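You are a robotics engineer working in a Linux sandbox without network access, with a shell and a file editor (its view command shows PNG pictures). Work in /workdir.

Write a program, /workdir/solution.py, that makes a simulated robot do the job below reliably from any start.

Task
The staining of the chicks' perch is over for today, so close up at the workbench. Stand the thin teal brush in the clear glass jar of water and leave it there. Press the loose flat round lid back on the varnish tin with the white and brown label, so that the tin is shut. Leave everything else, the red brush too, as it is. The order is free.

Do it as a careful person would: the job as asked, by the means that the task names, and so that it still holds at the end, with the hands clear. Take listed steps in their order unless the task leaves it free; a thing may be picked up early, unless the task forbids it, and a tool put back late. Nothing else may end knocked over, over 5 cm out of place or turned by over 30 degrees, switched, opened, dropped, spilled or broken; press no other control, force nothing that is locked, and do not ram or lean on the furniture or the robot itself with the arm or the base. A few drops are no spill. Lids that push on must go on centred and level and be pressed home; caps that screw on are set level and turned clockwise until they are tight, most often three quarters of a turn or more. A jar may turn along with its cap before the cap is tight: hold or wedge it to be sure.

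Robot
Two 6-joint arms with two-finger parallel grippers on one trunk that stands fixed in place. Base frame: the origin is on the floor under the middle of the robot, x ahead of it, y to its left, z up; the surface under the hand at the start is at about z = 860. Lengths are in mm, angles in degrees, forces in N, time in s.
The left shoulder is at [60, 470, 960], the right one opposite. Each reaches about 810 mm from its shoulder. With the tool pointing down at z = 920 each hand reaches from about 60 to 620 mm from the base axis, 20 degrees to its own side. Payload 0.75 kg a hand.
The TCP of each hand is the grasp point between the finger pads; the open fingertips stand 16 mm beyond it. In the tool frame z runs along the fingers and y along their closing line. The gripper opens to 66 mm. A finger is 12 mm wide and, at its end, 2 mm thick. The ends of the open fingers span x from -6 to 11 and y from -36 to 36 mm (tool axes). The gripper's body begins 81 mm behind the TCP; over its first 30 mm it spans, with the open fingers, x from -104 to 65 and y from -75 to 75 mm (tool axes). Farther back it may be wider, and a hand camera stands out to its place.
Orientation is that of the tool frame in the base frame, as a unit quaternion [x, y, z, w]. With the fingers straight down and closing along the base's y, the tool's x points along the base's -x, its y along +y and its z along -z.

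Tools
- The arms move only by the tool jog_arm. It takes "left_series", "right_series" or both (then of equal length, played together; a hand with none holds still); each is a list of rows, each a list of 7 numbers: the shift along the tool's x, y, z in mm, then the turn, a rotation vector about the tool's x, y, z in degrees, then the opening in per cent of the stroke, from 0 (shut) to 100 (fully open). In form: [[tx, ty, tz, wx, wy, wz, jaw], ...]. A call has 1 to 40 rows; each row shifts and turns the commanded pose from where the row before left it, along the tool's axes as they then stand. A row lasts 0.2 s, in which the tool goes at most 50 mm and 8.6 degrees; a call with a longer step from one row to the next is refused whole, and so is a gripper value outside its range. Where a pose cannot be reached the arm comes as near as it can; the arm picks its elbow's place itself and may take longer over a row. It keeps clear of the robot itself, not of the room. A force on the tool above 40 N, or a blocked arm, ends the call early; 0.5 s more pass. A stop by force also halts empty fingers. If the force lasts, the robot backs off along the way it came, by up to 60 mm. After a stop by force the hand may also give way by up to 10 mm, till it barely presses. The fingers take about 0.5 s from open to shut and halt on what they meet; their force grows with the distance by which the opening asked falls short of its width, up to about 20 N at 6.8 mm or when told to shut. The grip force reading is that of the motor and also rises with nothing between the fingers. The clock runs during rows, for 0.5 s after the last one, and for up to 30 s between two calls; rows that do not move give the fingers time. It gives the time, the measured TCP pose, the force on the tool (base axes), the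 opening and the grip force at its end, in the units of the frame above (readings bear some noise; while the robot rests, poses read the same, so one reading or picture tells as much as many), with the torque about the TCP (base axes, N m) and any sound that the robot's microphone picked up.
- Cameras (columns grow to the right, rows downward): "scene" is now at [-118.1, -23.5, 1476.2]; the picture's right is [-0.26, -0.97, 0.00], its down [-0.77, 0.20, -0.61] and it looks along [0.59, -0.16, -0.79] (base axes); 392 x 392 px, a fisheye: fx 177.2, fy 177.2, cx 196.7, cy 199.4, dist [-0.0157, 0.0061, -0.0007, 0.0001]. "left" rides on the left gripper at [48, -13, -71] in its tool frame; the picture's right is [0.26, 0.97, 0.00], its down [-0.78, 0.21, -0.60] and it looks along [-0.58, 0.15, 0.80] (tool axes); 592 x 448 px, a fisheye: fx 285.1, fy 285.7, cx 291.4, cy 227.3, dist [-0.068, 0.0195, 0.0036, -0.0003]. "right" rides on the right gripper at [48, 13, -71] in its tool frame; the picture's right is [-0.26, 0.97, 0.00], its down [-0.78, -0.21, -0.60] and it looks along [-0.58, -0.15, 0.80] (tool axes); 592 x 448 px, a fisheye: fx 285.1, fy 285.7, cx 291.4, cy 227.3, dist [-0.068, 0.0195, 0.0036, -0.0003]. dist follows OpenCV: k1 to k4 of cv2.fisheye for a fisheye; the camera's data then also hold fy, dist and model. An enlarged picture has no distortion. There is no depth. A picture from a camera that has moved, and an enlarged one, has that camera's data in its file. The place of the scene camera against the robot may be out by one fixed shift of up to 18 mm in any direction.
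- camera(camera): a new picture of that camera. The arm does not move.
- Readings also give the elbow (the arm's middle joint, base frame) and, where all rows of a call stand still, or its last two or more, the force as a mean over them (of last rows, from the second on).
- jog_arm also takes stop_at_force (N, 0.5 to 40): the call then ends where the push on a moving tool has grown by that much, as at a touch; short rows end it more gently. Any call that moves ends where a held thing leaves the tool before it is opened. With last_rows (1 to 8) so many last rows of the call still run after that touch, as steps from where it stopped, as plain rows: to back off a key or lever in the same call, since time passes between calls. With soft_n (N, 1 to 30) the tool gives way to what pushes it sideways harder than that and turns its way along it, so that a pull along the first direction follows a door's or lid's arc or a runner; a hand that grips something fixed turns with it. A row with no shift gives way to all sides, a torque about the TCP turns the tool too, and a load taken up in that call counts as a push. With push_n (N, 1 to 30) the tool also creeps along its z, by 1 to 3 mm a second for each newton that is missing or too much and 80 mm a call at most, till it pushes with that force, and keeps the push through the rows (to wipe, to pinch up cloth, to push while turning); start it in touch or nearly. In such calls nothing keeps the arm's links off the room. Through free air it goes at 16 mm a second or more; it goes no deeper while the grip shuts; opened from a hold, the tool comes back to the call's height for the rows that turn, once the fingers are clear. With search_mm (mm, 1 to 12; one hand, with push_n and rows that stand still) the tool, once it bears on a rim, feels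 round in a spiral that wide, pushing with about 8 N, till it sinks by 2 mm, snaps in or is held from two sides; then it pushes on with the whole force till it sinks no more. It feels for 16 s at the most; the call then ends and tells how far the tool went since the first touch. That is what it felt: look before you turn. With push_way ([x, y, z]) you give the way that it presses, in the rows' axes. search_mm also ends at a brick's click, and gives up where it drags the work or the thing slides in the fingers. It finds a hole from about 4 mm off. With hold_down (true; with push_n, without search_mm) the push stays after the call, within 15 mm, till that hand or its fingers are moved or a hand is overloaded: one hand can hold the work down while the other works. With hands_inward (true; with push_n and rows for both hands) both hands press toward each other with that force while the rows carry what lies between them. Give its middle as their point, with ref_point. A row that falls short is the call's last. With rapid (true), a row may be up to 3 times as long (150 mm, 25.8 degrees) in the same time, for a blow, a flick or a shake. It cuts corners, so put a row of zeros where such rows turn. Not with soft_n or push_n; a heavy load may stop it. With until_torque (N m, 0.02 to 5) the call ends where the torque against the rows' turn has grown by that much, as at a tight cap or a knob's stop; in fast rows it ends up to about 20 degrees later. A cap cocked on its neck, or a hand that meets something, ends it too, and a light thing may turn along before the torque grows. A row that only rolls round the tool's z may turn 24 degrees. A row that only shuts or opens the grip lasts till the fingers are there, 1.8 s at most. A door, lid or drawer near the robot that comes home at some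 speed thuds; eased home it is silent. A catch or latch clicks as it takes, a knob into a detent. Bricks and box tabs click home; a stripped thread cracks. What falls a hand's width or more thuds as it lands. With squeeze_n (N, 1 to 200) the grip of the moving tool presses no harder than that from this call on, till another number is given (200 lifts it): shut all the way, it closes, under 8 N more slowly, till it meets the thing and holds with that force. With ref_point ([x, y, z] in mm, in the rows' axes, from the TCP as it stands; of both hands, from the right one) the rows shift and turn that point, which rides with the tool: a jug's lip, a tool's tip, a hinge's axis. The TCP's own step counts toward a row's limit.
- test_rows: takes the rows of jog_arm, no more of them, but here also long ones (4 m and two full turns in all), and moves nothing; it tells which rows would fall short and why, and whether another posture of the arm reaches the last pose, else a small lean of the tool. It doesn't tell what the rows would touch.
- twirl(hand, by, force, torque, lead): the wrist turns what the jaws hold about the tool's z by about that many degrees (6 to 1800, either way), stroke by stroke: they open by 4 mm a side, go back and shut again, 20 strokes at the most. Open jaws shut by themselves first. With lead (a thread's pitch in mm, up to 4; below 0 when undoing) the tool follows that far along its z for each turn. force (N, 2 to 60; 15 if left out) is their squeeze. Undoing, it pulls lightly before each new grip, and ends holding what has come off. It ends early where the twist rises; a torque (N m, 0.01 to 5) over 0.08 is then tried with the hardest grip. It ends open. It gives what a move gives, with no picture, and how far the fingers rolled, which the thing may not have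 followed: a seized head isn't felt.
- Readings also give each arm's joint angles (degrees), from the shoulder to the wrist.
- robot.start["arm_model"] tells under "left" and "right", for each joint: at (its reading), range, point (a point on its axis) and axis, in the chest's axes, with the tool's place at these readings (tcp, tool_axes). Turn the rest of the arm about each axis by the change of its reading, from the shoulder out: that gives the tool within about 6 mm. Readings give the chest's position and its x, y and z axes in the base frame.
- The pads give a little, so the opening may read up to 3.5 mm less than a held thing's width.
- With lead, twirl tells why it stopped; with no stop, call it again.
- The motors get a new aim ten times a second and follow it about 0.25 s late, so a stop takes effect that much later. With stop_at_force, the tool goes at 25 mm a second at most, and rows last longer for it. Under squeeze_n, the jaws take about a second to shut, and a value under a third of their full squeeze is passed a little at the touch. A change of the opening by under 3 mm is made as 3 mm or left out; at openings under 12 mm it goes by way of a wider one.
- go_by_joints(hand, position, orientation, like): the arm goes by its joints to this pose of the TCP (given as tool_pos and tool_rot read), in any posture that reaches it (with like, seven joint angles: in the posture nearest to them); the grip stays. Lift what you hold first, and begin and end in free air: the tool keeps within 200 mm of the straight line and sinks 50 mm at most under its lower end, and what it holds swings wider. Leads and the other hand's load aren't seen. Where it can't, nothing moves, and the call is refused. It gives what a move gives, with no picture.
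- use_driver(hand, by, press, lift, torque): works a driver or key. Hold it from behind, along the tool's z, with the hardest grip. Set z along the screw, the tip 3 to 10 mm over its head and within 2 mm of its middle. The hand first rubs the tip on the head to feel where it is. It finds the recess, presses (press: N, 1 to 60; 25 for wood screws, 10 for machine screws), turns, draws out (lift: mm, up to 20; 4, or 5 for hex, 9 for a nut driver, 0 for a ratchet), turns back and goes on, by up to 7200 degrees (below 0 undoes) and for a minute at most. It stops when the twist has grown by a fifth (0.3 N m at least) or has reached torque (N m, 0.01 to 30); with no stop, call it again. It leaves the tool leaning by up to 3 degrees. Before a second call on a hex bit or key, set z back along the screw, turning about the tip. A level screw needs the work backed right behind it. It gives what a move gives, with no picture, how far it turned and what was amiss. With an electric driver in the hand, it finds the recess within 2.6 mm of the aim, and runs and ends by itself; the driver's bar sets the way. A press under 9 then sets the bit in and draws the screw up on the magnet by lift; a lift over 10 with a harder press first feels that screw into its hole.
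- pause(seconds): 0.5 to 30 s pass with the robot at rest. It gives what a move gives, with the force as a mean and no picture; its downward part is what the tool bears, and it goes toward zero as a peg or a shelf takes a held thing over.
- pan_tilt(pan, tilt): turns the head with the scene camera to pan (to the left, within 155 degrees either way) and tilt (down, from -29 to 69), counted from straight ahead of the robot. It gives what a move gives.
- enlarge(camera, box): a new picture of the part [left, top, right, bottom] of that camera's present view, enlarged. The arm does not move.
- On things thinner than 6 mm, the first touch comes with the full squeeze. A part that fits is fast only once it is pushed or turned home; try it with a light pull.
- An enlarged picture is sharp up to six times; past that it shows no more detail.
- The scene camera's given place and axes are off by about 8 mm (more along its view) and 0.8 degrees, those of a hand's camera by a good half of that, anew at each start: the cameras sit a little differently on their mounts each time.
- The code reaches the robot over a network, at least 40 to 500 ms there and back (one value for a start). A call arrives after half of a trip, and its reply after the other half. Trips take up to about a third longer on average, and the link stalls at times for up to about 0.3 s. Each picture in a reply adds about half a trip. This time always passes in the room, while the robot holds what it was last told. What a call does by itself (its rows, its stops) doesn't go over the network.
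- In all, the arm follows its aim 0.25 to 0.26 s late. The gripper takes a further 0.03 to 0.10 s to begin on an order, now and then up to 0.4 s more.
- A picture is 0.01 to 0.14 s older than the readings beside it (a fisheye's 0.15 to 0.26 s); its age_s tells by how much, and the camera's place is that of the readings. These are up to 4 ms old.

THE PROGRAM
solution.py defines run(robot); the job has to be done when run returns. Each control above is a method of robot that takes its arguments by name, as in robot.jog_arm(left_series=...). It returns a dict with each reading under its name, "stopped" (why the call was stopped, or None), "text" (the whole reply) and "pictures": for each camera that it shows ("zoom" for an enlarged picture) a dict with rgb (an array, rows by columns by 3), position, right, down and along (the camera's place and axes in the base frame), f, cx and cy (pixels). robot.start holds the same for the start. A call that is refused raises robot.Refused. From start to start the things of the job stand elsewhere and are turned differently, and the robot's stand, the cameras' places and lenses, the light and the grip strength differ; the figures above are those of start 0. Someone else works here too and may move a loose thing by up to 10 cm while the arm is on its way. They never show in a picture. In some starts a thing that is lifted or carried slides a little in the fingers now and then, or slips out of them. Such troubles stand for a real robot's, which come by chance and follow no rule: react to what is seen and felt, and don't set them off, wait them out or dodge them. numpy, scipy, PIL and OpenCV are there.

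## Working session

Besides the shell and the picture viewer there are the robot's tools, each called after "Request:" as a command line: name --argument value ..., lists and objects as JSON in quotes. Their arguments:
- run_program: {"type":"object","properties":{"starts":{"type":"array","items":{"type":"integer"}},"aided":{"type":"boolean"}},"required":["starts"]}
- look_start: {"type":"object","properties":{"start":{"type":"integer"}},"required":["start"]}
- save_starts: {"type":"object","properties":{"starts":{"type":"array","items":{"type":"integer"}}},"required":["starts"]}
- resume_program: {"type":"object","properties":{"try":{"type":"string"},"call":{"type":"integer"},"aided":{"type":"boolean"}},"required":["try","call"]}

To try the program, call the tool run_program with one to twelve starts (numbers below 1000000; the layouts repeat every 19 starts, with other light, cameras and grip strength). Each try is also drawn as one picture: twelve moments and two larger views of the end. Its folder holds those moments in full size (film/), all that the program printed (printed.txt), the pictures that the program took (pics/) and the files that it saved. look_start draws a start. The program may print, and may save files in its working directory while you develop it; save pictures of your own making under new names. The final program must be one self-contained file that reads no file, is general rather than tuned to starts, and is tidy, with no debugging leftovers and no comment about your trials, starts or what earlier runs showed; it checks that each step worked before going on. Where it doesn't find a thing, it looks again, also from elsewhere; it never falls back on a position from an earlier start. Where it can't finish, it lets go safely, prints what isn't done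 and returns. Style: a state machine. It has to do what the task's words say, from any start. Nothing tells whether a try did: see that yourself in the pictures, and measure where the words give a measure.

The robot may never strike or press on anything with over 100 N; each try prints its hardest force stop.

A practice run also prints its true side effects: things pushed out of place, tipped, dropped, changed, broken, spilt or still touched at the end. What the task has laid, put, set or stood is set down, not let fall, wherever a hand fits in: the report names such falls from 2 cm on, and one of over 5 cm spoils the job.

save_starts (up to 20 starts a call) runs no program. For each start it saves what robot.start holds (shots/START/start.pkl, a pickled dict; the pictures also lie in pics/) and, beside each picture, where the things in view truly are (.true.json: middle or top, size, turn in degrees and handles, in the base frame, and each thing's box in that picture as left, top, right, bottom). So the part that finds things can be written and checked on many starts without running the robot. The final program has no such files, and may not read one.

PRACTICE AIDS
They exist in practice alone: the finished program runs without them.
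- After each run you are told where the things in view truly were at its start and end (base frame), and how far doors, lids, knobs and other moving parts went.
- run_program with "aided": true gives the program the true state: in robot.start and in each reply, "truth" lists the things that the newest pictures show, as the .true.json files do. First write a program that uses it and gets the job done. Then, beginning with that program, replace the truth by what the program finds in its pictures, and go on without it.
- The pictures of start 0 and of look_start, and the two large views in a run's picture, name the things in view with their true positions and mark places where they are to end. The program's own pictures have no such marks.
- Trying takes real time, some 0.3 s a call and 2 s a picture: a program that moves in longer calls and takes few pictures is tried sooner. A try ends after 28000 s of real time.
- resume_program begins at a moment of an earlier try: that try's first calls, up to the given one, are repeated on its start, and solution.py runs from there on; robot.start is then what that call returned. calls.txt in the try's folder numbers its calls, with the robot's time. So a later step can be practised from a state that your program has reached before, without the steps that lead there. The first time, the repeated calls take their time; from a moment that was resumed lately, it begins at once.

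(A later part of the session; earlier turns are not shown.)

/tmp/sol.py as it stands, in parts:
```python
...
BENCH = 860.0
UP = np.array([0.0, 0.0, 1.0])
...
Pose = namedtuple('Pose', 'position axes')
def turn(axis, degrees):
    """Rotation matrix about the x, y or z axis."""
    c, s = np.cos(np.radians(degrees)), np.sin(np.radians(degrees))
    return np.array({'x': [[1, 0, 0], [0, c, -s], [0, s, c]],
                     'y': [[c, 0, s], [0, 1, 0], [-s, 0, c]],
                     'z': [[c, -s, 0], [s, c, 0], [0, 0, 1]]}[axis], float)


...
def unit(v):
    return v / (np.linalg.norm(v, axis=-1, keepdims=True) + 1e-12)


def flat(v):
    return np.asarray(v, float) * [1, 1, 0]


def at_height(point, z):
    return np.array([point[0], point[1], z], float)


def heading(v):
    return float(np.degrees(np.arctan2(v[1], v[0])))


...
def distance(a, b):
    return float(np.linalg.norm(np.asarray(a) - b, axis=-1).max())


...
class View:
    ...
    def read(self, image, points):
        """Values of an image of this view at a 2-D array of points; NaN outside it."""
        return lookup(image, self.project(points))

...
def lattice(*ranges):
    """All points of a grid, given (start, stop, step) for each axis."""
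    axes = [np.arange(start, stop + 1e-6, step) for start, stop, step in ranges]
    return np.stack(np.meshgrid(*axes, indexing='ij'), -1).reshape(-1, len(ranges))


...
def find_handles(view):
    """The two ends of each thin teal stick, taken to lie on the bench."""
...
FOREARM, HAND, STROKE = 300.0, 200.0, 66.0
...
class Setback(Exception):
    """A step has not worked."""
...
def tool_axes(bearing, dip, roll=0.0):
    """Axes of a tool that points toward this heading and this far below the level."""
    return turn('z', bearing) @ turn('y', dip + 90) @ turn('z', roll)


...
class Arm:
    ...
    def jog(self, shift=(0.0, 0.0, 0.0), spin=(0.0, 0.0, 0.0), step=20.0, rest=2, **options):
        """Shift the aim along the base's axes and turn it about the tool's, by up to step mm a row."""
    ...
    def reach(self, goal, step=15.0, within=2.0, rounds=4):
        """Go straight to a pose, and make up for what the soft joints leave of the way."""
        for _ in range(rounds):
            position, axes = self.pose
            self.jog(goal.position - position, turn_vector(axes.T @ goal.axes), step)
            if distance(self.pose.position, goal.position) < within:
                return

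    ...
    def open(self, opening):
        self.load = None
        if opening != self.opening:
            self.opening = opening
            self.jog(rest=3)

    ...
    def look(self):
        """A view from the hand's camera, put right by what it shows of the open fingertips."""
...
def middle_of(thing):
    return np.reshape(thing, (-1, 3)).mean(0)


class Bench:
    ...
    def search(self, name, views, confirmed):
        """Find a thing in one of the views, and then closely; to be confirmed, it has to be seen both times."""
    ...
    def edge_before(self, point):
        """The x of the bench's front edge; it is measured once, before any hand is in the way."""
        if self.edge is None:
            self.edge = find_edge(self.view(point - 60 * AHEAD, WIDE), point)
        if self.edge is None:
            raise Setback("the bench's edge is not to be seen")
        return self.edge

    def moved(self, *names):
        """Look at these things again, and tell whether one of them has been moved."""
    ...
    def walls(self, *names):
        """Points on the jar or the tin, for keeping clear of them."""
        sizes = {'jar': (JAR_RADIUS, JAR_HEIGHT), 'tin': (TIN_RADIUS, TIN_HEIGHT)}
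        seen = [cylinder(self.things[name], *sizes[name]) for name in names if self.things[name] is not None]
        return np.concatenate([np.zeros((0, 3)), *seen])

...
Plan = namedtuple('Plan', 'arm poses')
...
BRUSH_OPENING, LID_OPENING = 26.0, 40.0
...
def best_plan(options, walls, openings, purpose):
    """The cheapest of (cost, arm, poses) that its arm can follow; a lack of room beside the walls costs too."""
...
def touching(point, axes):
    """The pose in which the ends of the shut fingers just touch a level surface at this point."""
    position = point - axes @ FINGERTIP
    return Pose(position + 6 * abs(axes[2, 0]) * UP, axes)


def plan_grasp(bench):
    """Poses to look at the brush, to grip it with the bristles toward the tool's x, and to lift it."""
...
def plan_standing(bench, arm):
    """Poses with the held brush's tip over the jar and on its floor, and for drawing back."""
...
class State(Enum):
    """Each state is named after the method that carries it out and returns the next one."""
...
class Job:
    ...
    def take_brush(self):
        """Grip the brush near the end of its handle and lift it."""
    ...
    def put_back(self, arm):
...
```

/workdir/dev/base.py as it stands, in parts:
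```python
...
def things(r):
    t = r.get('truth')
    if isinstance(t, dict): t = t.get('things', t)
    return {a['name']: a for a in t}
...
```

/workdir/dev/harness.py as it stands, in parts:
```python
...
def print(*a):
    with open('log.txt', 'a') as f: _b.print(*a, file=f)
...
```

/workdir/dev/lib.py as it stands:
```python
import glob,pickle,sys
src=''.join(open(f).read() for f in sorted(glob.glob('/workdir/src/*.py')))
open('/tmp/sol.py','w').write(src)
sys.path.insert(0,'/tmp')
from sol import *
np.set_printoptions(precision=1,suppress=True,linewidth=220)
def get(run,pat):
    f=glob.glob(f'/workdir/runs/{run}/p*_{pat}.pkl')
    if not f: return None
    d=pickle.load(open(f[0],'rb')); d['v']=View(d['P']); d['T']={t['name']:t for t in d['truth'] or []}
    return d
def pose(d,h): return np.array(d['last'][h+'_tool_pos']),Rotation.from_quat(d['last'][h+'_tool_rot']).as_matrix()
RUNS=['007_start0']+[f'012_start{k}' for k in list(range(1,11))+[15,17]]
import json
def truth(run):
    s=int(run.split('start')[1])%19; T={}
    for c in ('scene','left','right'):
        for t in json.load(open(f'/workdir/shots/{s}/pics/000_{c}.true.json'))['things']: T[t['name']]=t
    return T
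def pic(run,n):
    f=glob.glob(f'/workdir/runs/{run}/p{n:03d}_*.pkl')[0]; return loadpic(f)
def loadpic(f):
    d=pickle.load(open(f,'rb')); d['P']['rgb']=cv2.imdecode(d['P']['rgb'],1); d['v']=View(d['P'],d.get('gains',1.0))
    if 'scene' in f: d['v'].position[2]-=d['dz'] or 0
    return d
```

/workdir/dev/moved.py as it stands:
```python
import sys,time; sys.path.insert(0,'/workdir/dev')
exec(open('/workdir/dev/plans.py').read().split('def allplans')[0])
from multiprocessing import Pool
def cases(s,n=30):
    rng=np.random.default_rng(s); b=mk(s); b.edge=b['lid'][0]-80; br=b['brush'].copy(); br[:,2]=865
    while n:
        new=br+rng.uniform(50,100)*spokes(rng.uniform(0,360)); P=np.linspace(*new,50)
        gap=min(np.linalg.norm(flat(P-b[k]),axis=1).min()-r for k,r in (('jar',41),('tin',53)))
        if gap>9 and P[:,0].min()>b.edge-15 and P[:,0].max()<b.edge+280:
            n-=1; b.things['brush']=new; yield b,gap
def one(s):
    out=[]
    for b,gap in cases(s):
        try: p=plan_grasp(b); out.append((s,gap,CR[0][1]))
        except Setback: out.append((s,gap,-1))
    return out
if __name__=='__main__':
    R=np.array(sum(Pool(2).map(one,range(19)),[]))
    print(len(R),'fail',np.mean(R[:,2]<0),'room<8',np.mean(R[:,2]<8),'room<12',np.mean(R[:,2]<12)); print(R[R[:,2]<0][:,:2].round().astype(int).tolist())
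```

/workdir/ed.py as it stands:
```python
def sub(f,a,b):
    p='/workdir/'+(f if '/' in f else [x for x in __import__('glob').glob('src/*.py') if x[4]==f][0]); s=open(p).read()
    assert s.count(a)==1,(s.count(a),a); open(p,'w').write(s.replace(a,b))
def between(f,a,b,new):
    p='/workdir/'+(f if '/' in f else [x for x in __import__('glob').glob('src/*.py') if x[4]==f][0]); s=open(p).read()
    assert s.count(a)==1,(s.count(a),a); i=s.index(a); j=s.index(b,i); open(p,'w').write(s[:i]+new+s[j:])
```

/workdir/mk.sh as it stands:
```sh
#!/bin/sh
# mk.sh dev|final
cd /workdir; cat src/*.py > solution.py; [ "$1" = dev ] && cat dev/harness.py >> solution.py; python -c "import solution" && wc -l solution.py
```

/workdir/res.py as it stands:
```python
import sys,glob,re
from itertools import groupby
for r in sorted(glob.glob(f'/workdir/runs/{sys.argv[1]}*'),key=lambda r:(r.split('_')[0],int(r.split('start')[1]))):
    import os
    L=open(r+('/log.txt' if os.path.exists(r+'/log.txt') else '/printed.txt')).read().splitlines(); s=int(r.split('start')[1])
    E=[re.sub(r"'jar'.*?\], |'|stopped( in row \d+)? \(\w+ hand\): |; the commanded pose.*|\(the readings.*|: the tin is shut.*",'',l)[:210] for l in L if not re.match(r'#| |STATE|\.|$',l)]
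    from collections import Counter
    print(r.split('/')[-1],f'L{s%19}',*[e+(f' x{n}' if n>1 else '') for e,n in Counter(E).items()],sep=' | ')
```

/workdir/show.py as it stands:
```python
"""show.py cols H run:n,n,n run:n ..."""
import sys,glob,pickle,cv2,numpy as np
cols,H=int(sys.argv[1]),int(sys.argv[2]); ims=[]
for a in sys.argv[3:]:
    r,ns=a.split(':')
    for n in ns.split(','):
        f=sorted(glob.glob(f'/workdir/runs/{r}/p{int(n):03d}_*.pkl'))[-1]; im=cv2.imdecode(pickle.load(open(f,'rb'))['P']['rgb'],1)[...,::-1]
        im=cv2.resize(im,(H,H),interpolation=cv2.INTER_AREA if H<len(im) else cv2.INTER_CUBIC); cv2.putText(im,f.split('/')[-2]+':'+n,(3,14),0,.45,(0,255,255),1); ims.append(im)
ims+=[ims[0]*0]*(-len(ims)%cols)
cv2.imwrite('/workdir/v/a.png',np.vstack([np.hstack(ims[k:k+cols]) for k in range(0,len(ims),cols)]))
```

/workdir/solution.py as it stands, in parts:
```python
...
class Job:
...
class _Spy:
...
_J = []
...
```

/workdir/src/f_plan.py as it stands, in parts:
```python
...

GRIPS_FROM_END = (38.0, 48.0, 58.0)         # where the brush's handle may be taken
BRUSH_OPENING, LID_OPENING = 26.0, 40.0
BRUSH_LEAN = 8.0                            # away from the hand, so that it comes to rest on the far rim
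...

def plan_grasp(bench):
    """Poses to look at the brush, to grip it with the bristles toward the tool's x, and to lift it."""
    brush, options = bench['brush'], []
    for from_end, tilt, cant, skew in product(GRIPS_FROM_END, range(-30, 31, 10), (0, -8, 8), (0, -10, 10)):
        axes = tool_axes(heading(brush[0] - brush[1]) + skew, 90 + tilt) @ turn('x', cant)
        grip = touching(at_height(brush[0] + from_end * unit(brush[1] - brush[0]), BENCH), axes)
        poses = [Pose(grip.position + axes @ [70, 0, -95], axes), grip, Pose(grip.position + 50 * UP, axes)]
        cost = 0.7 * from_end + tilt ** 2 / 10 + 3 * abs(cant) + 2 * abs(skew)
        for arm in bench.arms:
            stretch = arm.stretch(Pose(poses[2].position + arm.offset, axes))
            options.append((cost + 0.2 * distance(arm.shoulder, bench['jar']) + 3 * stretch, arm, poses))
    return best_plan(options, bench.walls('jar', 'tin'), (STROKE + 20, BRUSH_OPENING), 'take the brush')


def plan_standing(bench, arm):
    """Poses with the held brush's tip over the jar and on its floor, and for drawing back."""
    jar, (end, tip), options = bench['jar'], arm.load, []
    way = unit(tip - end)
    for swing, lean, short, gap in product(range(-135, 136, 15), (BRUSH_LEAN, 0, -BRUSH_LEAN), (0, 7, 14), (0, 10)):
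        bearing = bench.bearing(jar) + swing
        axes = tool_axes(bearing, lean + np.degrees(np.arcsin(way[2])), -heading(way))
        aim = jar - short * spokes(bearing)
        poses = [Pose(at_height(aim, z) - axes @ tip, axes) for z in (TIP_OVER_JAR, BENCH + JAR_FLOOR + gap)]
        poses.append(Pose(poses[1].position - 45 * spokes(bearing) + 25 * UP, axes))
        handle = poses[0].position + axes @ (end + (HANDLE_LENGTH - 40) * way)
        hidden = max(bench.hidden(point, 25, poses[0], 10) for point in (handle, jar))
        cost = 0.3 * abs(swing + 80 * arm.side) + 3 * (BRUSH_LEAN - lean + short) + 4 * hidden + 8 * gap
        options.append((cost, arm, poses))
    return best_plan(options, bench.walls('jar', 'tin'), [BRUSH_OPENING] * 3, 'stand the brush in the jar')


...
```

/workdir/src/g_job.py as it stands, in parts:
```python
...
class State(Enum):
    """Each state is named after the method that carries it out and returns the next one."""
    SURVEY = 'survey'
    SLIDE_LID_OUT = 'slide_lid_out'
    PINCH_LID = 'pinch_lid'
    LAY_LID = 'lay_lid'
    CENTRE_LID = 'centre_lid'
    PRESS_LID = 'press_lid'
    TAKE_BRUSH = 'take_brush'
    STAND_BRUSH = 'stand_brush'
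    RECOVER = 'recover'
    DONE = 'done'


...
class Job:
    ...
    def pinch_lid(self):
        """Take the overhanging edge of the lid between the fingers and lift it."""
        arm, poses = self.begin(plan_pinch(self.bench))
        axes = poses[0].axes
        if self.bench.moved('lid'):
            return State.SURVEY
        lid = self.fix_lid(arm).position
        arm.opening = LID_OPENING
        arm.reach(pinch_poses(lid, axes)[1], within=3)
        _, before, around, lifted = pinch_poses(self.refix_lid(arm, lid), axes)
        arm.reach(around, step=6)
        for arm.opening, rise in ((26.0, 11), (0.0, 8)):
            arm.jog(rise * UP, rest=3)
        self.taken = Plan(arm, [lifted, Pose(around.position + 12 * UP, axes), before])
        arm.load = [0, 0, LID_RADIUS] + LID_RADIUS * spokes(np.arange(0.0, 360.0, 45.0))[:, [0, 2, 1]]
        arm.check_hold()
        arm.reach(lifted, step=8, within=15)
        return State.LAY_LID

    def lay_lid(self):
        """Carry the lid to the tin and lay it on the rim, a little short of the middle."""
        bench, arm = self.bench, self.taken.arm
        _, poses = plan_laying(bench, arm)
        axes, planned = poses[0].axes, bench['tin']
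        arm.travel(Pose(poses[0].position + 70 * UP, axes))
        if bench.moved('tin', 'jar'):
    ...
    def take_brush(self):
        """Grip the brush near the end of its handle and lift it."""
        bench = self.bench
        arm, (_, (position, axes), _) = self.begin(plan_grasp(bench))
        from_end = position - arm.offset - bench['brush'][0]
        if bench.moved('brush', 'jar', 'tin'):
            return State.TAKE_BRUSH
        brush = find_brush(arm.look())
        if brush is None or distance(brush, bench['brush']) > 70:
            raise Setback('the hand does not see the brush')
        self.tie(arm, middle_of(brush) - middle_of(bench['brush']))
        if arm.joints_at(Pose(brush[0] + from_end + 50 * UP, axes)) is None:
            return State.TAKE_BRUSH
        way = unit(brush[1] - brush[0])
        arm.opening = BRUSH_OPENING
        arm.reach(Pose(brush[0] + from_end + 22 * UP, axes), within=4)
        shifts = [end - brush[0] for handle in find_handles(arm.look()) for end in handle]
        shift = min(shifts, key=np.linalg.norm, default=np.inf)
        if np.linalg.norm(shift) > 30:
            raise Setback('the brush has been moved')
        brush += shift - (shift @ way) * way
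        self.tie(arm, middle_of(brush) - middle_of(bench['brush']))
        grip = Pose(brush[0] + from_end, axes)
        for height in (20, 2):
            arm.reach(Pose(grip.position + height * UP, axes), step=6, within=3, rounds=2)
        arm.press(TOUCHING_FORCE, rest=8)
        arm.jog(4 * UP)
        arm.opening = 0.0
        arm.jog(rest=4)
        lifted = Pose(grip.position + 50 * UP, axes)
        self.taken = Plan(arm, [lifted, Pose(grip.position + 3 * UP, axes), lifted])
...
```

```bash
cd /workdir && python - <<'E'
from ed import *
sub('f',"""GRIPS_FROM_END = (38.0, 48.0, 58.0)         # where the brush's handle may be taken
""","""STANDING_GRIPS = (38.0, 48.0, 58.0)         # from the handle's end: where the brush is taken to stand it in the jar
MOVING_GRIPS = (85.0, 110.0, 135.0, 155.0)  # and where it may be taken to move it out of a tight place first
""")
between('f','def plan_grasp(bench):','def plan_standing','''def plan_grasp(bench):
    """Poses to look at the brush, to grip it with the bristles toward the tool's x, and to lift it."""
    brush, grips, options = bench['brush'], STANDING_GRIPS + MOVING_GRIPS, []
    for from_end, tilt, cant, skew in product(grips, range(-30, 31, 10), (0, -8, 8), (0, -10, 10)):
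        axes = tool_axes(heading(brush[0] - brush[1]) + skew, 90 + tilt) @ turn('x', cant)
        grip = touching(at_height(brush[0] + from_end * unit(brush[1] - brush[0]), BENCH), axes)
        poses = [Pose(grip.position + shift, axes) for shift in (axes @ [min(70, 128 - from_end), 0, -95], 0, 50 * UP)]
        cost = (0.7 * from_end if from_end in STANDING_GRIPS else 140) + tilt ** 2 / 10 + 3 * abs(cant) + 2 * abs(skew)
        for arm in bench.arms:
            stretch = arm.stretch(Pose(poses[2].position + arm.offset, axes))
            options.append((cost + 0.2 * distance(arm.shoulder, bench['jar']) + 3 * stretch, arm, poses))
    return best_plan(options, bench.walls('jar', 'tin'), (STROKE + 20, BRUSH_OPENING), 'take the brush')


def plan_moving(bench, taken):
    """The poses that would put the held brush back, shifted to where there is room around its handle."""
    (arm, poses), walls, options = taken, bench.walls('jar', 'tin'), []
    edge = bench.edge_before(middle_of(bench['brush']))
    for shift in lattice((-140, 0, 20), (-280, 280, 20), (0, 0, 1)):
        brush = np.linspace(*bench['brush'], 11) + shift
        gaps = np.linalg.norm(flat(brush[:, None] - walls), axis=2).min(1)
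        if gaps.min() > 25 and brush[:, 0].min() > edge - 20 and brush[:, 0].mean() > edge + 40:
            shifted = [Pose(position - arm.offset + shift, axes) for position, axes in poses]
            cost = 0.2 * np.linalg.norm(shift) + max(0.0, 100 - gaps[2]) + 3 * arm.stretch(shifted[0])
            options.append((cost, arm, shifted))
    return best_plan(options, walls, [BRUSH_OPENING] * 3, 'lay the brush aside')


''')
sub('g',"""    STAND_BRUSH = 'stand_brush'
""","""    MOVE_BRUSH = 'move_brush'
    STAND_BRUSH = 'stand_brush'
""")
sub('g','''        """Grip the brush near the end of its handle and lift it."""''','''        """Grip the brush, near the end of its handle if there is room, and lift it."""''')
sub('g','''        shifts = [end - brush[0] for handle in find_handles(arm.look()) for end in handle]
        shift = min(shifts, key=np.linalg.norm, default=np.inf)
        if np.linalg.norm(shift) > 30:
            raise Setback('the brush has been moved')
        brush += shift - (shift @ way) * way
''','''        shifts = [end - brush[0] for handle in find_handles(arm.look()) for end in handle]
        asides = [shift - (shift @ way) * way for shift in shifts if abs(shift @ way) < max(28, from_end @ way / 2)]
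        aside = min(asides, key=np.linalg.norm, default=np.inf)
        if np.linalg.norm(aside) > 25:
            raise Setback('the brush has been moved')
        brush += aside
''')
sub('g','''        arm.reach(lifted, step=8, within=15)
        return State.STAND_BRUSH
''','''        arm.reach(lifted, step=8, within=15)
        return State.STAND_BRUSH if from_end @ way < STANDING_GRIPS[-1] + 10 else State.MOVE_BRUSH

    def move_brush(self):
        """Lay the brush down where the hand can get at the end of its handle."""
        self.taken = plan_moving(self.bench, self.taken)
        self.put_back(self.taken.arm)
        return State.SURVEY
''')
E
cat > dev/moved2.py <<'E'
exec(open('/workdir/dev/moved.py').read().split('def one')[0])
def fe(b,p): return (p.poses[1].position-b['brush'][0])@unit(b['brush'][1]-b['brush'][0])
def one(s):
    out=[]
    for b,gap in cases(s):
        o=[]; mid=middle_of(b['brush'])[:2].round()
        try:
            for k in range(3):
                p=plan_grasp(b); f=fe(b,p); o.append('%s%.0f c%.0f/%.0f'%(p.arm.name[0],f,*CR[0]))
                if f<68:
                    ax=p.poses[1].axes; p.arm.load=(b['brush']-p.poses[1].position)@ax*[1,0,1]; plan_standing(b,p.arm); p.arm.load=None; break
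                q=plan_moving(b,Plan(p.arm,[p.poses[2],p.poses[1],p.poses[2]])); sh=q.poses[1].position-p.poses[1].position; b.things['brush']=b['brush']+sh; o.append(str(sh[:2]))
        except Setback as e: o.append('FAIL'+str(e)[28:])
        if len(o)>1 or 'FAIL' in o[-1]: out.append(f'{s} gap{gap:.0f} {mid} '+' '.join(o))
    return out
if __name__=='__main__':
    R=sum(Pool(2).map(one,range(19)),[]); print(len(R)); print('\n'.join(R))
E
time python dev/moved2.py
```

```text
59
1 gap17 [324. 228.] l109 c236/22 [-60.  60.] l34 c112/27
1 gap23 [346. 259.] l134 c236/21 [-20.  80.] l34 c112/29
1 gap9 [344. 237.] l134 c236/22 [-80.  60.] l34 c112/33
1 gap20 [327. 235.] l109 c236/21 [-60.  60.] l34 c112/30
1 gap25 [334. 249.] l134 c236/24 [-20.  80.] l34 c112/24
1 gap20 [349. 258.] l134 c236/20 [-20.  80.] l34 c112/27
1 gap20 [340. 249.] l134 c236/22 [-60.  60.] l34 c112/30
2 gap41 [315. 110.] l131 c241/16 [-60. -20.] l34 c128/27
2 gap22 [324. 129.] l109 c251/18 [-60. -60.] l34 c128/31
2 gap31 [325. 111.] l134 c251/24 [-60. -40.] l34 c128/29
3 gap10 [360. 143.] l134 c253/19 [-80. -40.] l34 c130/23
3 gap43 [325. 159.] l131 c243/17 [-60.   0.] l34 c130/28
3 gap19 [351. 132.] l154 c253/22 [-80.   0.] l34 c130/24
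5 gap35 [317. 128.] l109 c245/17 [-60.  20.] l34 c121/24
5 gap14 [336. 116.] l134 c245/22 [-80.  40.] l34 c121/28
5 gap16 [330. 107.] l109 c245/20 [-80.  20.] l34 c121/23
5 gap14 [329. 101.] l109 c245/21 [-60. -80.] l34 c121/14
5 gap11 [336. 109.] l109 c245/17 [-80.  40.] l34 c121/25
9 gap47 [400. 153.] l151 c249/20 [-40. -40.] l34 c136/26
9 gap22 [410. 188.] l109 c259/21 [-80.   0.] l34 c136/21
9 gap48 [407. 135.] l154 c259/25 [-40. -40.] l44 c143/29
9 gap40 [399. 169.] l151 c249/15 [-60. -20.] l34 c136/28
9 gap38 [406. 161.] l131 c249/13 [-60. -20.] l34 c136/26
9 gap40 [406. 155.] l151 c249/15 [-60. -20.] l34 c136/28
12 gap10 [420. 177.] l154 c256/21 [  0. 100.] l34 c133/35
12 gap17 [430. 185.] l154 c256/20 [ 0. 80.] l34 c133/24
12 gap25 [417. 191.] l134 c256/19 [ 0. 80.] l34 c133/29
12 gap46 [408. 212.] l131 c246/15 [ 0. 60.] l34 c133/31
12 gap46 [397. 212.] l131 c246/20 [ 0. 60.] l34 c133/31
12 gap16 [380. 181.] l109 c256/21 [-20.  80.] l34 c133/23
14 gap19 [327. 250.] l109 c239/21 [-20.  80.] l34 c115/26
14 gap11 [324. 241.] l109 c239/21 [  0. 100.] l34 c115/35
14 gap46 [346. 280.] l131 c229/20 [ 0. 60.] l34 c115/30
14 gap40 [354. 275.] l151 c229/15 [ 0. 60.] l34 c115/25
14 gap9 [344. 242.] l134 c239/21 [  0. 100.] l34 c115/33
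15 gap13 [400. -57.] l154 c280/27 [-60.  60.] l57 c166/34
15 gap46 [431.  40.] l154 c256/11 [  0. -20.] l154 c256/15 [0. 0.] l154 c256/15 [0. 0.]
15 gap73 [438.  10.] l154 c256/13 [0. 0.] l154 c256/13 [0. 0.] l154 c256/13 [0. 0.]
15 gap20 [416. -53.] l154 c284/27 [-60.  60.] l40 c172/22
15 gap70 [439.  -7.] l154 c256/23 [-20.  20.] l154 c256/28 [0. 0.] l154 c256/28 [0. 0.]
15 gap10 [374.  90.] l109 c256/19 [-20. -80.] l57 c172/21
15 gap72 [438.  -5.] l154 c256/23 [-20.  20.] l154 c256/27 [0. 0.] l154 c256/27 [0. 0.]
15 gap58 [422. -15.] l154 c256/40 [ 0. 20.] l134 c256/16 [0. 0.] l134 c256/16 [0. 0.]
15 gap77 [438.   6.] l154 c256/15 [0. 0.] l154 c256/15 [0. 0.] l154 c256/15 [0. 0.]
15 gap27 [385. -38.] l154 c256/32 [-40.  40.] l40 c172/32
15 gap26 [367.  75.] l109 c256/22 [-20. -60.] l57 c156/21
15 gap13 [398.  81.] l134 c256/19 [-60. -60.] l47 c149/18
15 gap16 [385.  81.] l134 c256/22 [-40. -60.] l47 c149/14
15 gap73 [436.  10.] l154 c256/14 [0. 0.] l154 c256/14 [0. 0.] l154 c256/14 [0. 0.]
15 gap31 [426. -44.] l154 c280/32 [-80.  60.] l57 c156/21
15 gap16 [385.  81.] l134 c256/22 [-40. -60.] l47 c149/13
15 gap30 [417. -43.] l154 c280/33 [-80.  60.] l47 c149/21
15 gap19 [399.  75.] l134 c256/20 [-60. -60.] l47 c149/22
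15 gap28 [379.  70.] l109 c256/18 [-40. -60.] l57 c156/30
15 gap58 [437. -19.] l154 c278/26 [ 0. 20.] l154 c256/19 [0. 0.] l154 c256/19 [0. 0.]
15 gap20 [384.  77.] l134 c256/23 [-40. -60.] l47 c154/17
15 gap12 [397.  82.] l134 c256/19 [-60. -60.] l47 c149/18
15 gap21 [431.  65.] l154 c276/14 [  0. -60.] l154 c256/21 [0. 0.] l154 c256/21 [0. 0.]
15 gap30 [391. -36.] l154 c256/30 [-40.  40.] l40 c172/27
real	0m29.716s
user	0m58.646s
sys	0m0.076s
```

```bash
cd /workdir && python - <<'E'
from ed import *
between('f','def plan_moving(bench, taken):','def plan_standing','''def plan_moving(bench, taken):
    """The poses that would put the held brush back, shifted to where its handle lies free and in easy reach."""
    (arm, poses), walls, options = taken, bench.walls('jar', 'tin'), []
    edge = bench.edge_before(middle_of(bench['brush']))
    for shift in lattice((-160, 0, 20), (-280, 280, 20), (0, 0, 1)):
        brush = np.linspace(*bench['brush'], 11) + shift
        gaps = np.linalg.norm(flat(brush[:, None] - walls), axis=2).min(1)
        if gaps.min() > 25 and brush[:, 0].min() > edge and brush[:, 0].mean() > edge + 45:
            stretch = arm.stretch(Pose(brush[2] + arm.offset + 70 * UP, tool_axes(0, 90)))
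            cost = 0.2 * abs(np.linalg.norm(shift) - 60) + max(0.0, 100 - gaps[2]) + stretch
            options.append((cost, arm, [Pose(position - arm.offset + shift, axes) for position, axes in poses]))
    return best_plan(options, walls, [BRUSH_OPENING] * 3, 'lay the brush aside')


''')
E
python dev/moved2.py | awk 'NR==1 || /^15/ || /FAIL/ || NF>13'
```

```text
59
15 gap13 [400. -57.] l154 c280/27 [-40.  80.] l60 c186/16
15 gap46 [431.  40.] l154 c256/11 [  0. 240.] l34 c132/31
15 gap73 [438.  10.] l154 c256/13 [  0. 260.] l34 c132/23
15 gap20 [416. -53.] l154 c284/27 [-40.  80.] l60 c210/15
15 gap70 [439.  -7.] l154 c256/23 [  0. 280.] l34 c132/26
15 gap10 [374.  90.] l109 c256/19 [  0. 200.] l34 c132/33
15 gap72 [438.  -5.] l154 c256/23 [  0. 280.] l34 c132/28
15 gap58 [422. -15.] l154 c256/40 [-60. 280.] l44 c139/19
15 gap77 [438.   6.] l154 c256/15 [  0. 280.] l34 c132/39
15 gap27 [385. -38.] l154 c256/32 [-20.  60.] l60 c186/13
15 gap26 [367.  75.] l109 c256/22 [  0. 200.] l34 c132/20
15 gap13 [398.  81.] l134 c256/19 [  0. 200.] l34 c132/25
15 gap16 [385.  81.] l134 c256/22 [  0. 200.] l34 c132/24
15 gap73 [436.  10.] l154 c256/14 [  0. 260.] l34 c132/23
15 gap31 [426. -44.] l154 c280/32 [-60.  60.] l60 c186/17
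15 gap16 [385.  81.] l134 c256/22 [  0. 200.] l34 c132/24
15 gap30 [417. -43.] l154 c280/33 [-60.  60.] l57 c160/14
15 gap19 [399.  75.] l134 c256/20 [-40. 200.] l34 c132/23
15 gap28 [379.  70.] l109 c256/18 [-20. 200.] l34 c132/19
15 gap58 [437. -19.] l154 c278/26 [  0. 280.] l34 c132/15
15 gap20 [384.  77.] l134 c256/23 [  0. 200.] l34 c132/19
15 gap12 [397.  82.] l134 c256/19 [  0. 200.] l34 c132/26
15 gap21 [431.  65.] l154 c276/14 [  0. 220.] l34 c132/36
15 gap30 [391. -36.] l154 c256/30 [-20.  60.] l60 c206/18
```

```bash
cd /workdir && python - <<'E'
from ed import *
between('f','def plan_moving(bench, taken):','def plan_standing','''def plan_moving(bench, taken):
    """The poses that would put the held brush back, shifted to a free place in easy reach at the bench's front."""
    (arm, poses), walls, options = taken, bench.walls('jar', 'tin'), []
    edge = bench.edge_before(middle_of(bench['brush']))
    for shift in lattice((-160, 0, 20), (-280, 280, 20), (0, 0, 1)):
        brush = np.linspace(*bench['brush'], 11) + shift
        gaps, depths = np.linalg.norm(flat(brush[:, None] - walls), axis=2).min(1), brush[:, 0] - edge
        if gaps.min() > 25 and depths.min() > 0 and depths.mean() > 45:
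            cost = 0.2 * abs(np.linalg.norm(shift) - 60) + max(0.0, 100 - gaps[2]) + max(0.0, depths.max() - 220)
            cost += arm.stretch(Pose(brush[2] + arm.offset + 70 * UP, tool_axes(0, 90)))
            options.append((cost, arm, [Pose(position - arm.offset + shift, axes) for position, axes in poses]))
    return best_plan(options, walls, [BRUSH_OPENING] * 3, 'lay the brush aside')


''')
E
python dev/moved2.py | awk 'NR==1 || (/^15/ && ++n<8) || /FAIL/ || NF>13'
cat > dev/exp_move.py <<'E'
_pg = plan_grasp
def plan_grasp(bench):
    global STANDING_GRIPS, MOVING_GRIPS
    keep = STANDING_GRIPS, MOVING_GRIPS
    if not _J[0].tries[State.MOVE_BRUSH] and abs(bench['jar'][1] - 247) > 25:
        STANDING_GRIPS, MOVING_GRIPS = (), MOVING_GRIPS[int(abs(bench['tin'][1])) % 3:]
    try: return _pg(bench)
    finally: STANDING_GRIPS, MOVING_GRIPS = keep
def run(robot):
    _J.append(Job(_Spy(robot))); _J[0].tries[State.PRESS_LID] = 99; _J[0].run()
    print('END', {s.value: n for s, n in _J[0].tries.items()}, _T)
E
./mk.sh dev; cat dev/exp_move.py >> solution.py
```

```text
59
15 gap13 [400. -57.] l154 c280/27 [-40.  80.] l60 c186/16
15 gap46 [431.  40.] l154 c256/11 [-60. 240.] l34 c132/24
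15 gap73 [438.  10.] l154 c256/13 [-80. 260.] l34 c132/19
15 gap20 [416. -53.] l154 c284/27 [-40.  80.] l60 c210/15
15 gap70 [439.  -7.] l154 c256/23 [-80. 280.] l34 c132/21
15 gap10 [374.  90.] l109 c256/19 [  0. 200.] l34 c132/33
15 gap72 [438.  -5.] l154 c256/23 [-80. 280.] l34 c132/23
1472 solution.py
```

Request:
run_program --starts '[248,205,136,138,142,145]' --aided true

```text
start 248: the program ran to its end; ended at 243 s after 271 calls; force stops 0; side effects: none; picture: runs/058_start248/film.png
truly, at the start (base frame, mm): teal brush middle [270.0, 246.0, 865.0], turned -134.0 degrees; water jar middle [423.0, 247.0, 915.0], turned 178.0 degrees; wood varnish tin middle [409.0, 37.0, 918.0], turned 165.0 degrees; open stain tin middle [550.0, -340.0, 918.0], turned -90.0 degrees; lid middle [290.0, -40.0, 862.0], turned -90.0 degrees; stain cup middle [560.0, 30.0, 896.0], turned -90.0 degrees; short perch rail middle [535.0, 460.0, 879.0], turned -89.0 degrees
truly, at the end (base frame, mm): teal brush middle [362.0, 233.0, 865.0], turned -115.0 degrees; water jar middle [423.0, 247.0, 915.0], turned 178.0 degrees; wood varnish tin middle [409.0, 37.0, 918.0], turned 165.0 degrees; short perch rail middle [535.0, 460.0, 879.0], turned -89.0 degrees; open stain tin middle [550.0, -340.0, 918.0], turned -90.0 degrees; middle bench drawer middle [416.0, 370.0, 730.0], slid to 0.0 (shut 0.0, open 330.0)
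truly, parts that move: middle bench drawer slides from 0 (shut) to 330 (open) mm: 0 at the start, 0 to 0 on the way, 0 at the end; right bench drawer slides from 0 (shut) to 330 (open) mm: 0 at the start, 0 to 0 on the way, 0 at the end

start 205: the program ran to its end; ended at 139 s after 148 calls; force stops 0; side effects: none; picture: runs/058_start205/film.png
truly, at the start (base frame, mm): teal brush middle [366.0, 21.0, 865.0], turned 167.0 degrees; water jar middle [456.0, 123.0, 915.0], turned 6.0 degrees; wood varnish tin middle [460.0, -138.0, 918.0], turned 176.0 degrees; lid middle [340.0, -140.0, 862.0], turned -90.0 degrees; short perch rail middle [585.0, 360.0, 879.0], turned -89.0 degrees; stain cup middle [610.0, -70.0, 896.0], turned -90.0 degrees
truly, at the end (base frame, mm): teal brush middle [442.0, 101.0, 961.0], turned 74.0 degrees; water jar middle [456.0, 123.0, 915.0], turned 6.0 degrees; wood varnish tin middle [460.0, -138.0, 918.0], turned 176.0 degrees; open stain tin middle [600.0, -440.0, 918.0], turned -90.0 degrees; short perch rail middle [585.0, 360.0, 879.0], turned -89.0 degrees; lid middle [340.0, -140.0, 862.0], turned -90.0 degrees
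truly, parts that move: right bench drawer slides from 0 (shut) to 330 (open) mm: 0 at the start, 0 to 0 on the way, 0 at the end; middle bench drawer slides from 0 (shut) to 330 (open) mm: 0 at the start, 0 to 0 on the way, 0 at the end

start 136: the program ran to its end; ended at 104 s after 103 calls; force stops 0; side effects: none; picture: runs/058_start136/film.png
truly, at the start (base frame, mm): teal brush middle [276.0, 166.0, 865.0], turned 94.0 degrees; water jar middle [414.0, 99.0, 915.0], turned -38.0 degrees; wood varnish tin middle [424.0, -155.0, 918.0], turned 173.0 degrees; lid middle [290.0, -90.0, 862.0], turned -90.0 degrees; stain cup middle [560.0, -20.0, 896.0], turned -90.0 degrees
truly, at the end (base frame, mm): teal brush middle [408.0, 74.0, 961.0], turned 81.0 degrees; water jar middle [414.0, 99.0, 915.0], turned -38.0 degrees; wood varnish tin middle [424.0, -155.0, 918.0], turned 173.0 degrees; open stain tin middle [550.0, -390.0, 918.0], turned -90.0 degrees; short perch rail middle [535.0, 410.0, 879.0], turned -89.0 degrees
truly, parts that move: middle bench drawer slides from 0 (shut) to 330 (open) mm: 0 at the start, 0 to 0 on the way, 0 at the end; right bench drawer slides from 0 (shut) to 330 (open) mm: 0 at the start, 0 to 0 on the way, 0 at the end

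start 138: the program ran to its end; ended at 132 s after 98 calls; force stops 0; side effects: none; picture: runs/058_start138/film.png
truly, at the start (base frame, mm): teal brush middle [265.0, 128.0, 865.0], turned -112.0 degrees; water jar middle [410.0, 153.0, 915.0], turned 66.0 degrees; wood varnish tin middle [492.0, -177.0, 918.0], turned -78.0 degrees; lid middle [290.0, -90.0, 862.0], turned -90.0 degrees; stain cup middle [560.0, -20.0, 896.0], turned -90.0 degrees; open stain tin middle [550.0, -390.0, 918.0], turned -90.0 degrees; right bench drawer middle [416.0, -140.0, 730.0], slid to 0.0 (shut 0.0, open 330.0)
truly, at the end (base frame, mm): teal brush middle [415.0, 136.0, 952.0], turned 96.0 degrees; water jar middle [410.0, 153.0, 915.0], turned 66.0 degrees; wood varnish tin middle [492.0, -177.0, 918.0], turned -78.0 degrees; open stain tin middle [550.0, -390.0, 918.0], turned -90.0 degrees; short perch rail middle [535.0, 410.0, 879.0], turned -89.0 degrees
truly, parts that move: right bench drawer slides from 0 (shut) to 330 (open) mm: 0 at the start, 0 to 0 on the way, 0 at the end; middle bench drawer slides from 0 (shut) to 330 (open) mm: 0 at the start, 0 to 0 on the way, 0 at the end

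start 142: the program ran to its end; ended at 114 s after 95 calls; force stops 0; side effects: none; picture: runs/058_start142/film.png
truly, at the start (base frame, mm): teal brush middle [386.0, 233.0, 865.0], turned 117.0 degrees; water jar middle [500.0, 150.0, 915.0], turned -90.0 degrees; wood varnish tin middle [465.0, -148.0, 918.0], turned -165.0 degrees; lid middle [340.0, -40.0, 862.0], turned -90.0 degrees
truly, at the end (base frame, mm): teal brush middle [499.0, 124.0, 961.0], turned 98.0 degrees; water jar middle [500.0, 150.0, 915.0], turned -90.0 degrees; wood varnish tin middle [465.0, -148.0, 918.0], turned -165.0 degrees; short perch rail middle [585.0, 460.0, 879.0], turned -89.0 degrees; open stain tin middle [600.0, -340.0, 918.0], turned -90.0 degrees
truly, parts that move: middle bench drawer slides from 0 (shut) to 330 (open) mm: 0 at the start, 0 to 0 on the way, 0 at the end; right bench drawer slides from 0 (shut) to 330 (open) mm: 0 at the start, 0 to 0 on the way, 0 at the end

start 145: the program ran to its end; ended at 105 s after 100 calls; force stops 0; side effects: none; picture: runs/058_start145/film.png
truly, at the start (base frame, mm): teal brush middle [360.0, 251.0, 865.0], turned -176.0 degrees; water jar middle [463.0, 129.0, 915.0], turned -123.0 degrees; wood varnish tin middle [510.0, -186.0, 918.0], turned -53.0 degrees; lid middle [340.0, -90.0, 862.0], turned -90.0 degrees; stain cup middle [610.0, -20.0, 896.0], turned -90.0 degrees
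truly, at the end (base frame, mm): teal brush middle [453.0, 105.0, 962.0], turned 84.0 degrees; water jar middle [463.0, 129.0, 915.0], turned -123.0 degrees; wood varnish tin middle [510.0, -186.0, 918.0], turned -53.0 degrees; open stain tin middle [600.0, -390.0, 918.0], turned -90.0 degrees; short perch rail middle [585.0, 410.0, 879.0], turned -89.0 degrees
truly, parts that move: middle bench drawer slides from 0 (shut) to 330 (open) mm: 0 at the start, 0 to 0 on the way, 0 at the end; right bench drawer slides from 0 (shut) to 330 (open) mm: 0 at the start, 0 to 0 on the way, 0 at the end
```

```bash
cd /workdir; python res.py 058 | cut -c1-520; grep -v "pic scene\|find_tin\|find_jar\|find_dab\|brush_in_jar\|survey\|<park" runs/058_start248/log.txt | sed -e 's/ F \[[^]]*\]//' | cut -c1-190 | sed -n '14,75p'
```

```text
058_start136 | L3 | Not done: the lid is not pressed home on the varnish tin. | END {press_lid: 99, survey: 3, take_brush: 2, move_brush: 1, stand_brush: 1} {br: [408, 74, 961, 81, 73, 864], tin: [424, -155, 918, 173, 0], lid: [290, -90, 862, -90, 0, 860]}
058_start138 | L5 | Not done: the lid is not pressed home on the varnish tin. | END {press_lid: 99, survey: 3, take_brush: 2, move_brush: 1, stand_brush: 1} {br: [415, 136, 952, 96, 59, 864], tin: [492, -177, 918, -78, 0], lid: [290, -90, 862, -90, 0, 860]}
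058_start142 | L9 | Not done: the lid is not pressed home on the varnish tin. | END {press_lid: 99, survey: 3, take_brush: 2, move_brush: 1, stand_brush: 1} {br: [499, 124, 961, 98, 73, 864], tin: [465, -148, 918, -165, 0], lid: [340, -40, 862, -90, 0, 860]}
058_start145 | L12 | Not done: the lid is not pressed home on the varnish tin. | END {press_lid: 99, survey: 3, take_brush: 2, move_brush: 1, stand_brush: 1} {br: [453, 105, 962, 84, 75, 864], tin: [510, -186, 918, -53, 0], lid: [340, -90, 862, -90, 0, 860]}
058_start205 | L15 | take_brush: the brush has been moved | Not done: the lid is not pressed home on the varnish tin. | END {press_lid: 99, survey: 4, take_brush: 3, recover: 1, move_brush: 1, stand_brush: 1} {br: [442, 101, 961, 74, 73, 864], tin: [460, -138, 918, 176, 0], lid: [340, -140, 862, -90, 0, 860]}
058_start248 | L1 | take_brush: the brush has been moved | take_brush: the left hand is empty x8 | take_brush: tried too often | Not done: the lid is not pressed home on the varnish tin. | Not done: the teal brush does not stand in the jar. | END {press_lid: 99, survey: 11, take_brush: 10, recover: 10} {br: [362, 233, 865, -115, 0, 860], tin: [409, 37, 918, 165, 0], lid: [290, -40, 862, -90, 0, 860]}
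#32 t19.4 l jog<reach<take_brush  [320.6, 264.6, 897.6] w 26.0
#33 pic left enlarge<look<take_brush
take_brush: the brush has been moved
STATE recover
#34 t21.5 l jog<withdraw<recover  [317.7, 259.6, 927.6] w 26.0
      find_brush [[394.5, 317.6, 865.0], [248.7, 182.2, 865.0]]
      find_brush [[395.6, 318.2, 865.0], [249.3, 183.2, 865.0]]
      find_brush [[394.9, 318.1, 865.0], [249.1, 182.7, 865.0]]
STATE take_brush
  PLAN take the brush left cost/room [232.4, 21.7] z [-10.0, 0.0, -56.4] q [51.3, 4.4, 102.1, -10.4, 74.5, 97.1] off [27.3, -15.5, 0.0]
#45 t29.5 l swing<travel<begin  [317.0, 205.9, 1031.8] w 66.0 [51, 2, 93, -10, 86, 95] [-10, 85, 95]
#46 t30.5 l swing<travel<begin  [317.3, 204.8, 972.9] w 66.0 [51, 5, 102, -10, 75, 97] [-10, 74, 97]
#47 t31.6 l jog<begin<take_brush  [317.0, 205.0, 971.8] w 66.0
      find_brush [[395.8, 317.0, 865.0], [248.3, 183.3, 865.0]]
#54 pic left enlarge<look<take_brush
      find_brush [[428.6, 300.4, 865.0], [273.6, 175.6, 865.0]]
#55 t35.6 l jog<reach<take_brush  [329.7, 208.1, 899.0] w 26.0
#56 pic left enlarge<look<take_brush
#57 t36.9 l jog<reach<take_brush  [328.0, 212.8, 893.3] w 26.0
#58 t38.1 l jog<reach<take_brush  [326.7, 214.0, 892.2] w 26.0
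#59 t39.7 l jog<reach<take_brush  [328.8, 212.0, 887.2] w 26.0
#60 t41.1 l jog<reach<take_brush  [329.2, 211.4, 886.1] w 26.2 br=[339, 249, 865, -138, 0, 859]
#61 t43.5 l jog<press<take_brush 3.0 [329.0, 211.5, 886.2] w 26.0
#62 t44.7 l jog<take_brush<w  [328.3, 212.5, 886.4] w 25.8 br=[339, 250, 865, -138, 3, 860]
#63 t46.5 l jog<take_brush<w  [327.8, 212.9, 886.9] w 0.0 br=[346, 243, 865, -138, 4, 860]
take_brush: the left hand is empty
STATE recover
#64 t48.5 l jog<withdraw<recover  [320.6, 212.0, 910.8] w 0.0 br=[345, 244, 865, -138, 0, 860]
      find_brush [[401.0, 311.5, 865.0], [253.4, 178.1, 865.0]]
STATE take_brush
  PLAN take the brush left cost/room [232.4, 20.8] z [-10.0, 0.0, -56.4] q [50.7, 4.6, 101.9, -10.4, 74.2, 95.7] off [26.4, -8.8, 0.0]
#73 t56.4 l swing<travel<begin  [320.6, 207.1, 1032.3] w 66.0 [50, 2, 93, -10, 85, 93] [-10, 85, 94]
#74 t57.3 l swing<travel<begin  [320.7, 206.5, 972.9] w 66.0 [51, 5, 102, -10, 74, 95] [-10, 74, 96]
#75 t58.5 l jog<begin<take_brush  [320.3, 206.6, 971.7] w 66.0
      find_brush [[401.6, 310.6, 865.0], [252.7, 178.6, 865.0]]
#82 pic left enlarge<look<take_brush
      find_brush [[435.0, 293.9, 865.0], [277.6, 172.1, 865.0]]
#83 t62.3 l jog<reach<take_brush  [334.1, 201.7, 899.3] w 25.8
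#84 pic left enlarge<look<take_brush
#85 t63.8 l jog<reach<take_brush  [331.9, 208.5, 891.4] w 25.8
#86 t65.2 l jog<reach<take_brush  [332.5, 209.1, 891.4] w 25.8
#87 t66.8 l jog<reach<take_brush  [334.8, 205.7, 887.4] w 25.8
#88 t68.2 l jog<reach<take_brush  [334.4, 206.4, 886.2] w 25.8
#89 t70.6 l jog<press<take_brush 3.0 [334.4, 206.5, 886.1] w 25.8 br=[345, 244, 865, -138, 0, 859]
#90 t71.7 l jog<take_brush<w  [333.6, 207.8, 886.3] w 25.6 br=[344, 245, 865, -138, 2, 860]
#91 t73.5 l jog<take_brush<w  [332.2, 208.4, 886.7] w 0.0 br=[348, 241, 866, -138, 29, 859]
take_brush: the left hand is empty
STATE recover
#92 t75.5 l jog<withdraw<recover  [324.5, 207.2, 910.7] w 0.0 br=[346, 243, 865, -138, 0, 860]
      find_brush [[402.2, 310.5, 865.0], [254.3, 177.3, 865.0]]
STATE take_brush
  PLAN take the brush left cost/room [232.4, 20.8] z [-10.0, 0.0, -56.4] q [50.6, 4.7, 101.8, -10.4, 74.2, 95.5] off [26.4, -8.1, 0.0]
#101 t83.4 l swing<travel<begin  [321.6, 207.1, 1032.1] w 66.0 [50, 3, 93, -10, 86, 93] [-10, 85, 94]
#102 t84.4 l swing<travel<begin  [321.8, 206.5, 972.8] w 66.0 [50, 5, 102, -10, 75, 95] [-10, 74, 96]
#103 t85.5 l jog<begin<take_brush  [321.4, 206.7, 971.9] w 66.0
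      find_brush [[402.9, 309.7, 865.0], [253.9, 177.7, 865.0]]
#110 pic left enlarge<look<take_brush
      find_brush [[435.8, 293.3, 865.0], [278.4, 171.5, 865.0]]
#111 t89.4 l jog<reach<take_brush  [335.5, 202.8, 899.1] w 26.0
#112 pic left enlarge<look<take_brush
#113 t90.7 l jog<reach<take_brush  [333.3, 205.4, 895.0] w 26.0
#114 t92.3 l jog<reach<take_brush  [334.5, 206.0, 885.7] w 26.4 br=[346, 243, 865, -138, 0, 859]
```

```bash
cd /workdir && python show.py 3 380 058_start248:54,56,84 && cat > dev/hover.py <<'E'
import sys; sys.path.insert(0,'/workdir/dev')
from lib import *
import re
for d in sorted(f for g in sys.argv[1:] for f in glob.glob(f'/workdir/runs/{g}*')):
    L=open(d+'/log.txt').read()
    ME={}
    for m in re.finditer(r'pic (left|right) .*\n +find_mount_error (\[.*\])',L): ME[m[1]]=np.array(eval(m[2]))
    o=[]
    for m in re.finditer(r'pic (left|right) enlarge<look<take_brush.*\n +find_brush (\[\[.*\]\])\n(?:#.*jog.*\n)+#(\d+) pic .*\n((?:#.*jog.*\n)+)',L):
        D=pic(d[14:],int(m[3])); p,R=pose(D,m[1]); v=D['v']; v.position+=R@ME.get(m[1],np.zeros(3)); br=np.array(eval(m[2])); way=unit(br[1]-br[0]); side=np.cross(UP,way)
        t=re.search(r'press<take_brush 3.0 (\[.*?\])',m[4]); 
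        if not t: continue
        t=np.array(eval(t[1])); f=(t-br[0])@way
        e,q=min(((a,b) for h in find_handles(v) for a,b in (h,h[::-1])),key=lambda h:distance(h[0],br[0]))
        o.append('f%.0f along%.0f len%.0f end%.1f line%.1f went%.1f z%.0f'%(f,(e-br[0])@way,distance(e,q),(e-br[0])@side,(e+unit(q-e)*((t-e)@unit(q-e))-br[0])@side,(t-br[0])@side,t[2]))
    print(d[14:],ME.get('left'),*o[:4],sep=' | ')
E
python dev/hover.py 058 054
```

```text
Traceback (most recent call last):
  File "/workdir/dev/hover.py", line 10, in <module>
    D=pic(d[14:],int(m[3])); p,R=pose(D,m[1]); v=D['v']; v.position+=R@ME.get(m[1],np.zeros(3)); br=np.array(eval(m[2])); way=unit(br[1]-br[0]); side=np.cross(UP,way)
                                 ~~~~^^^^^^^^
  File "/workdir/dev/lib.py", line 12, in pose
    def pose(d,h): return np.array(d['last'][h+'_tool_pos']),Rotation.from_quat(d['last'][h+'_tool_rot']).as_matrix()
                                   ~~~~~~~~~^^^^^^^^^^^^^^^
KeyError: 'left_tool_pos'
```

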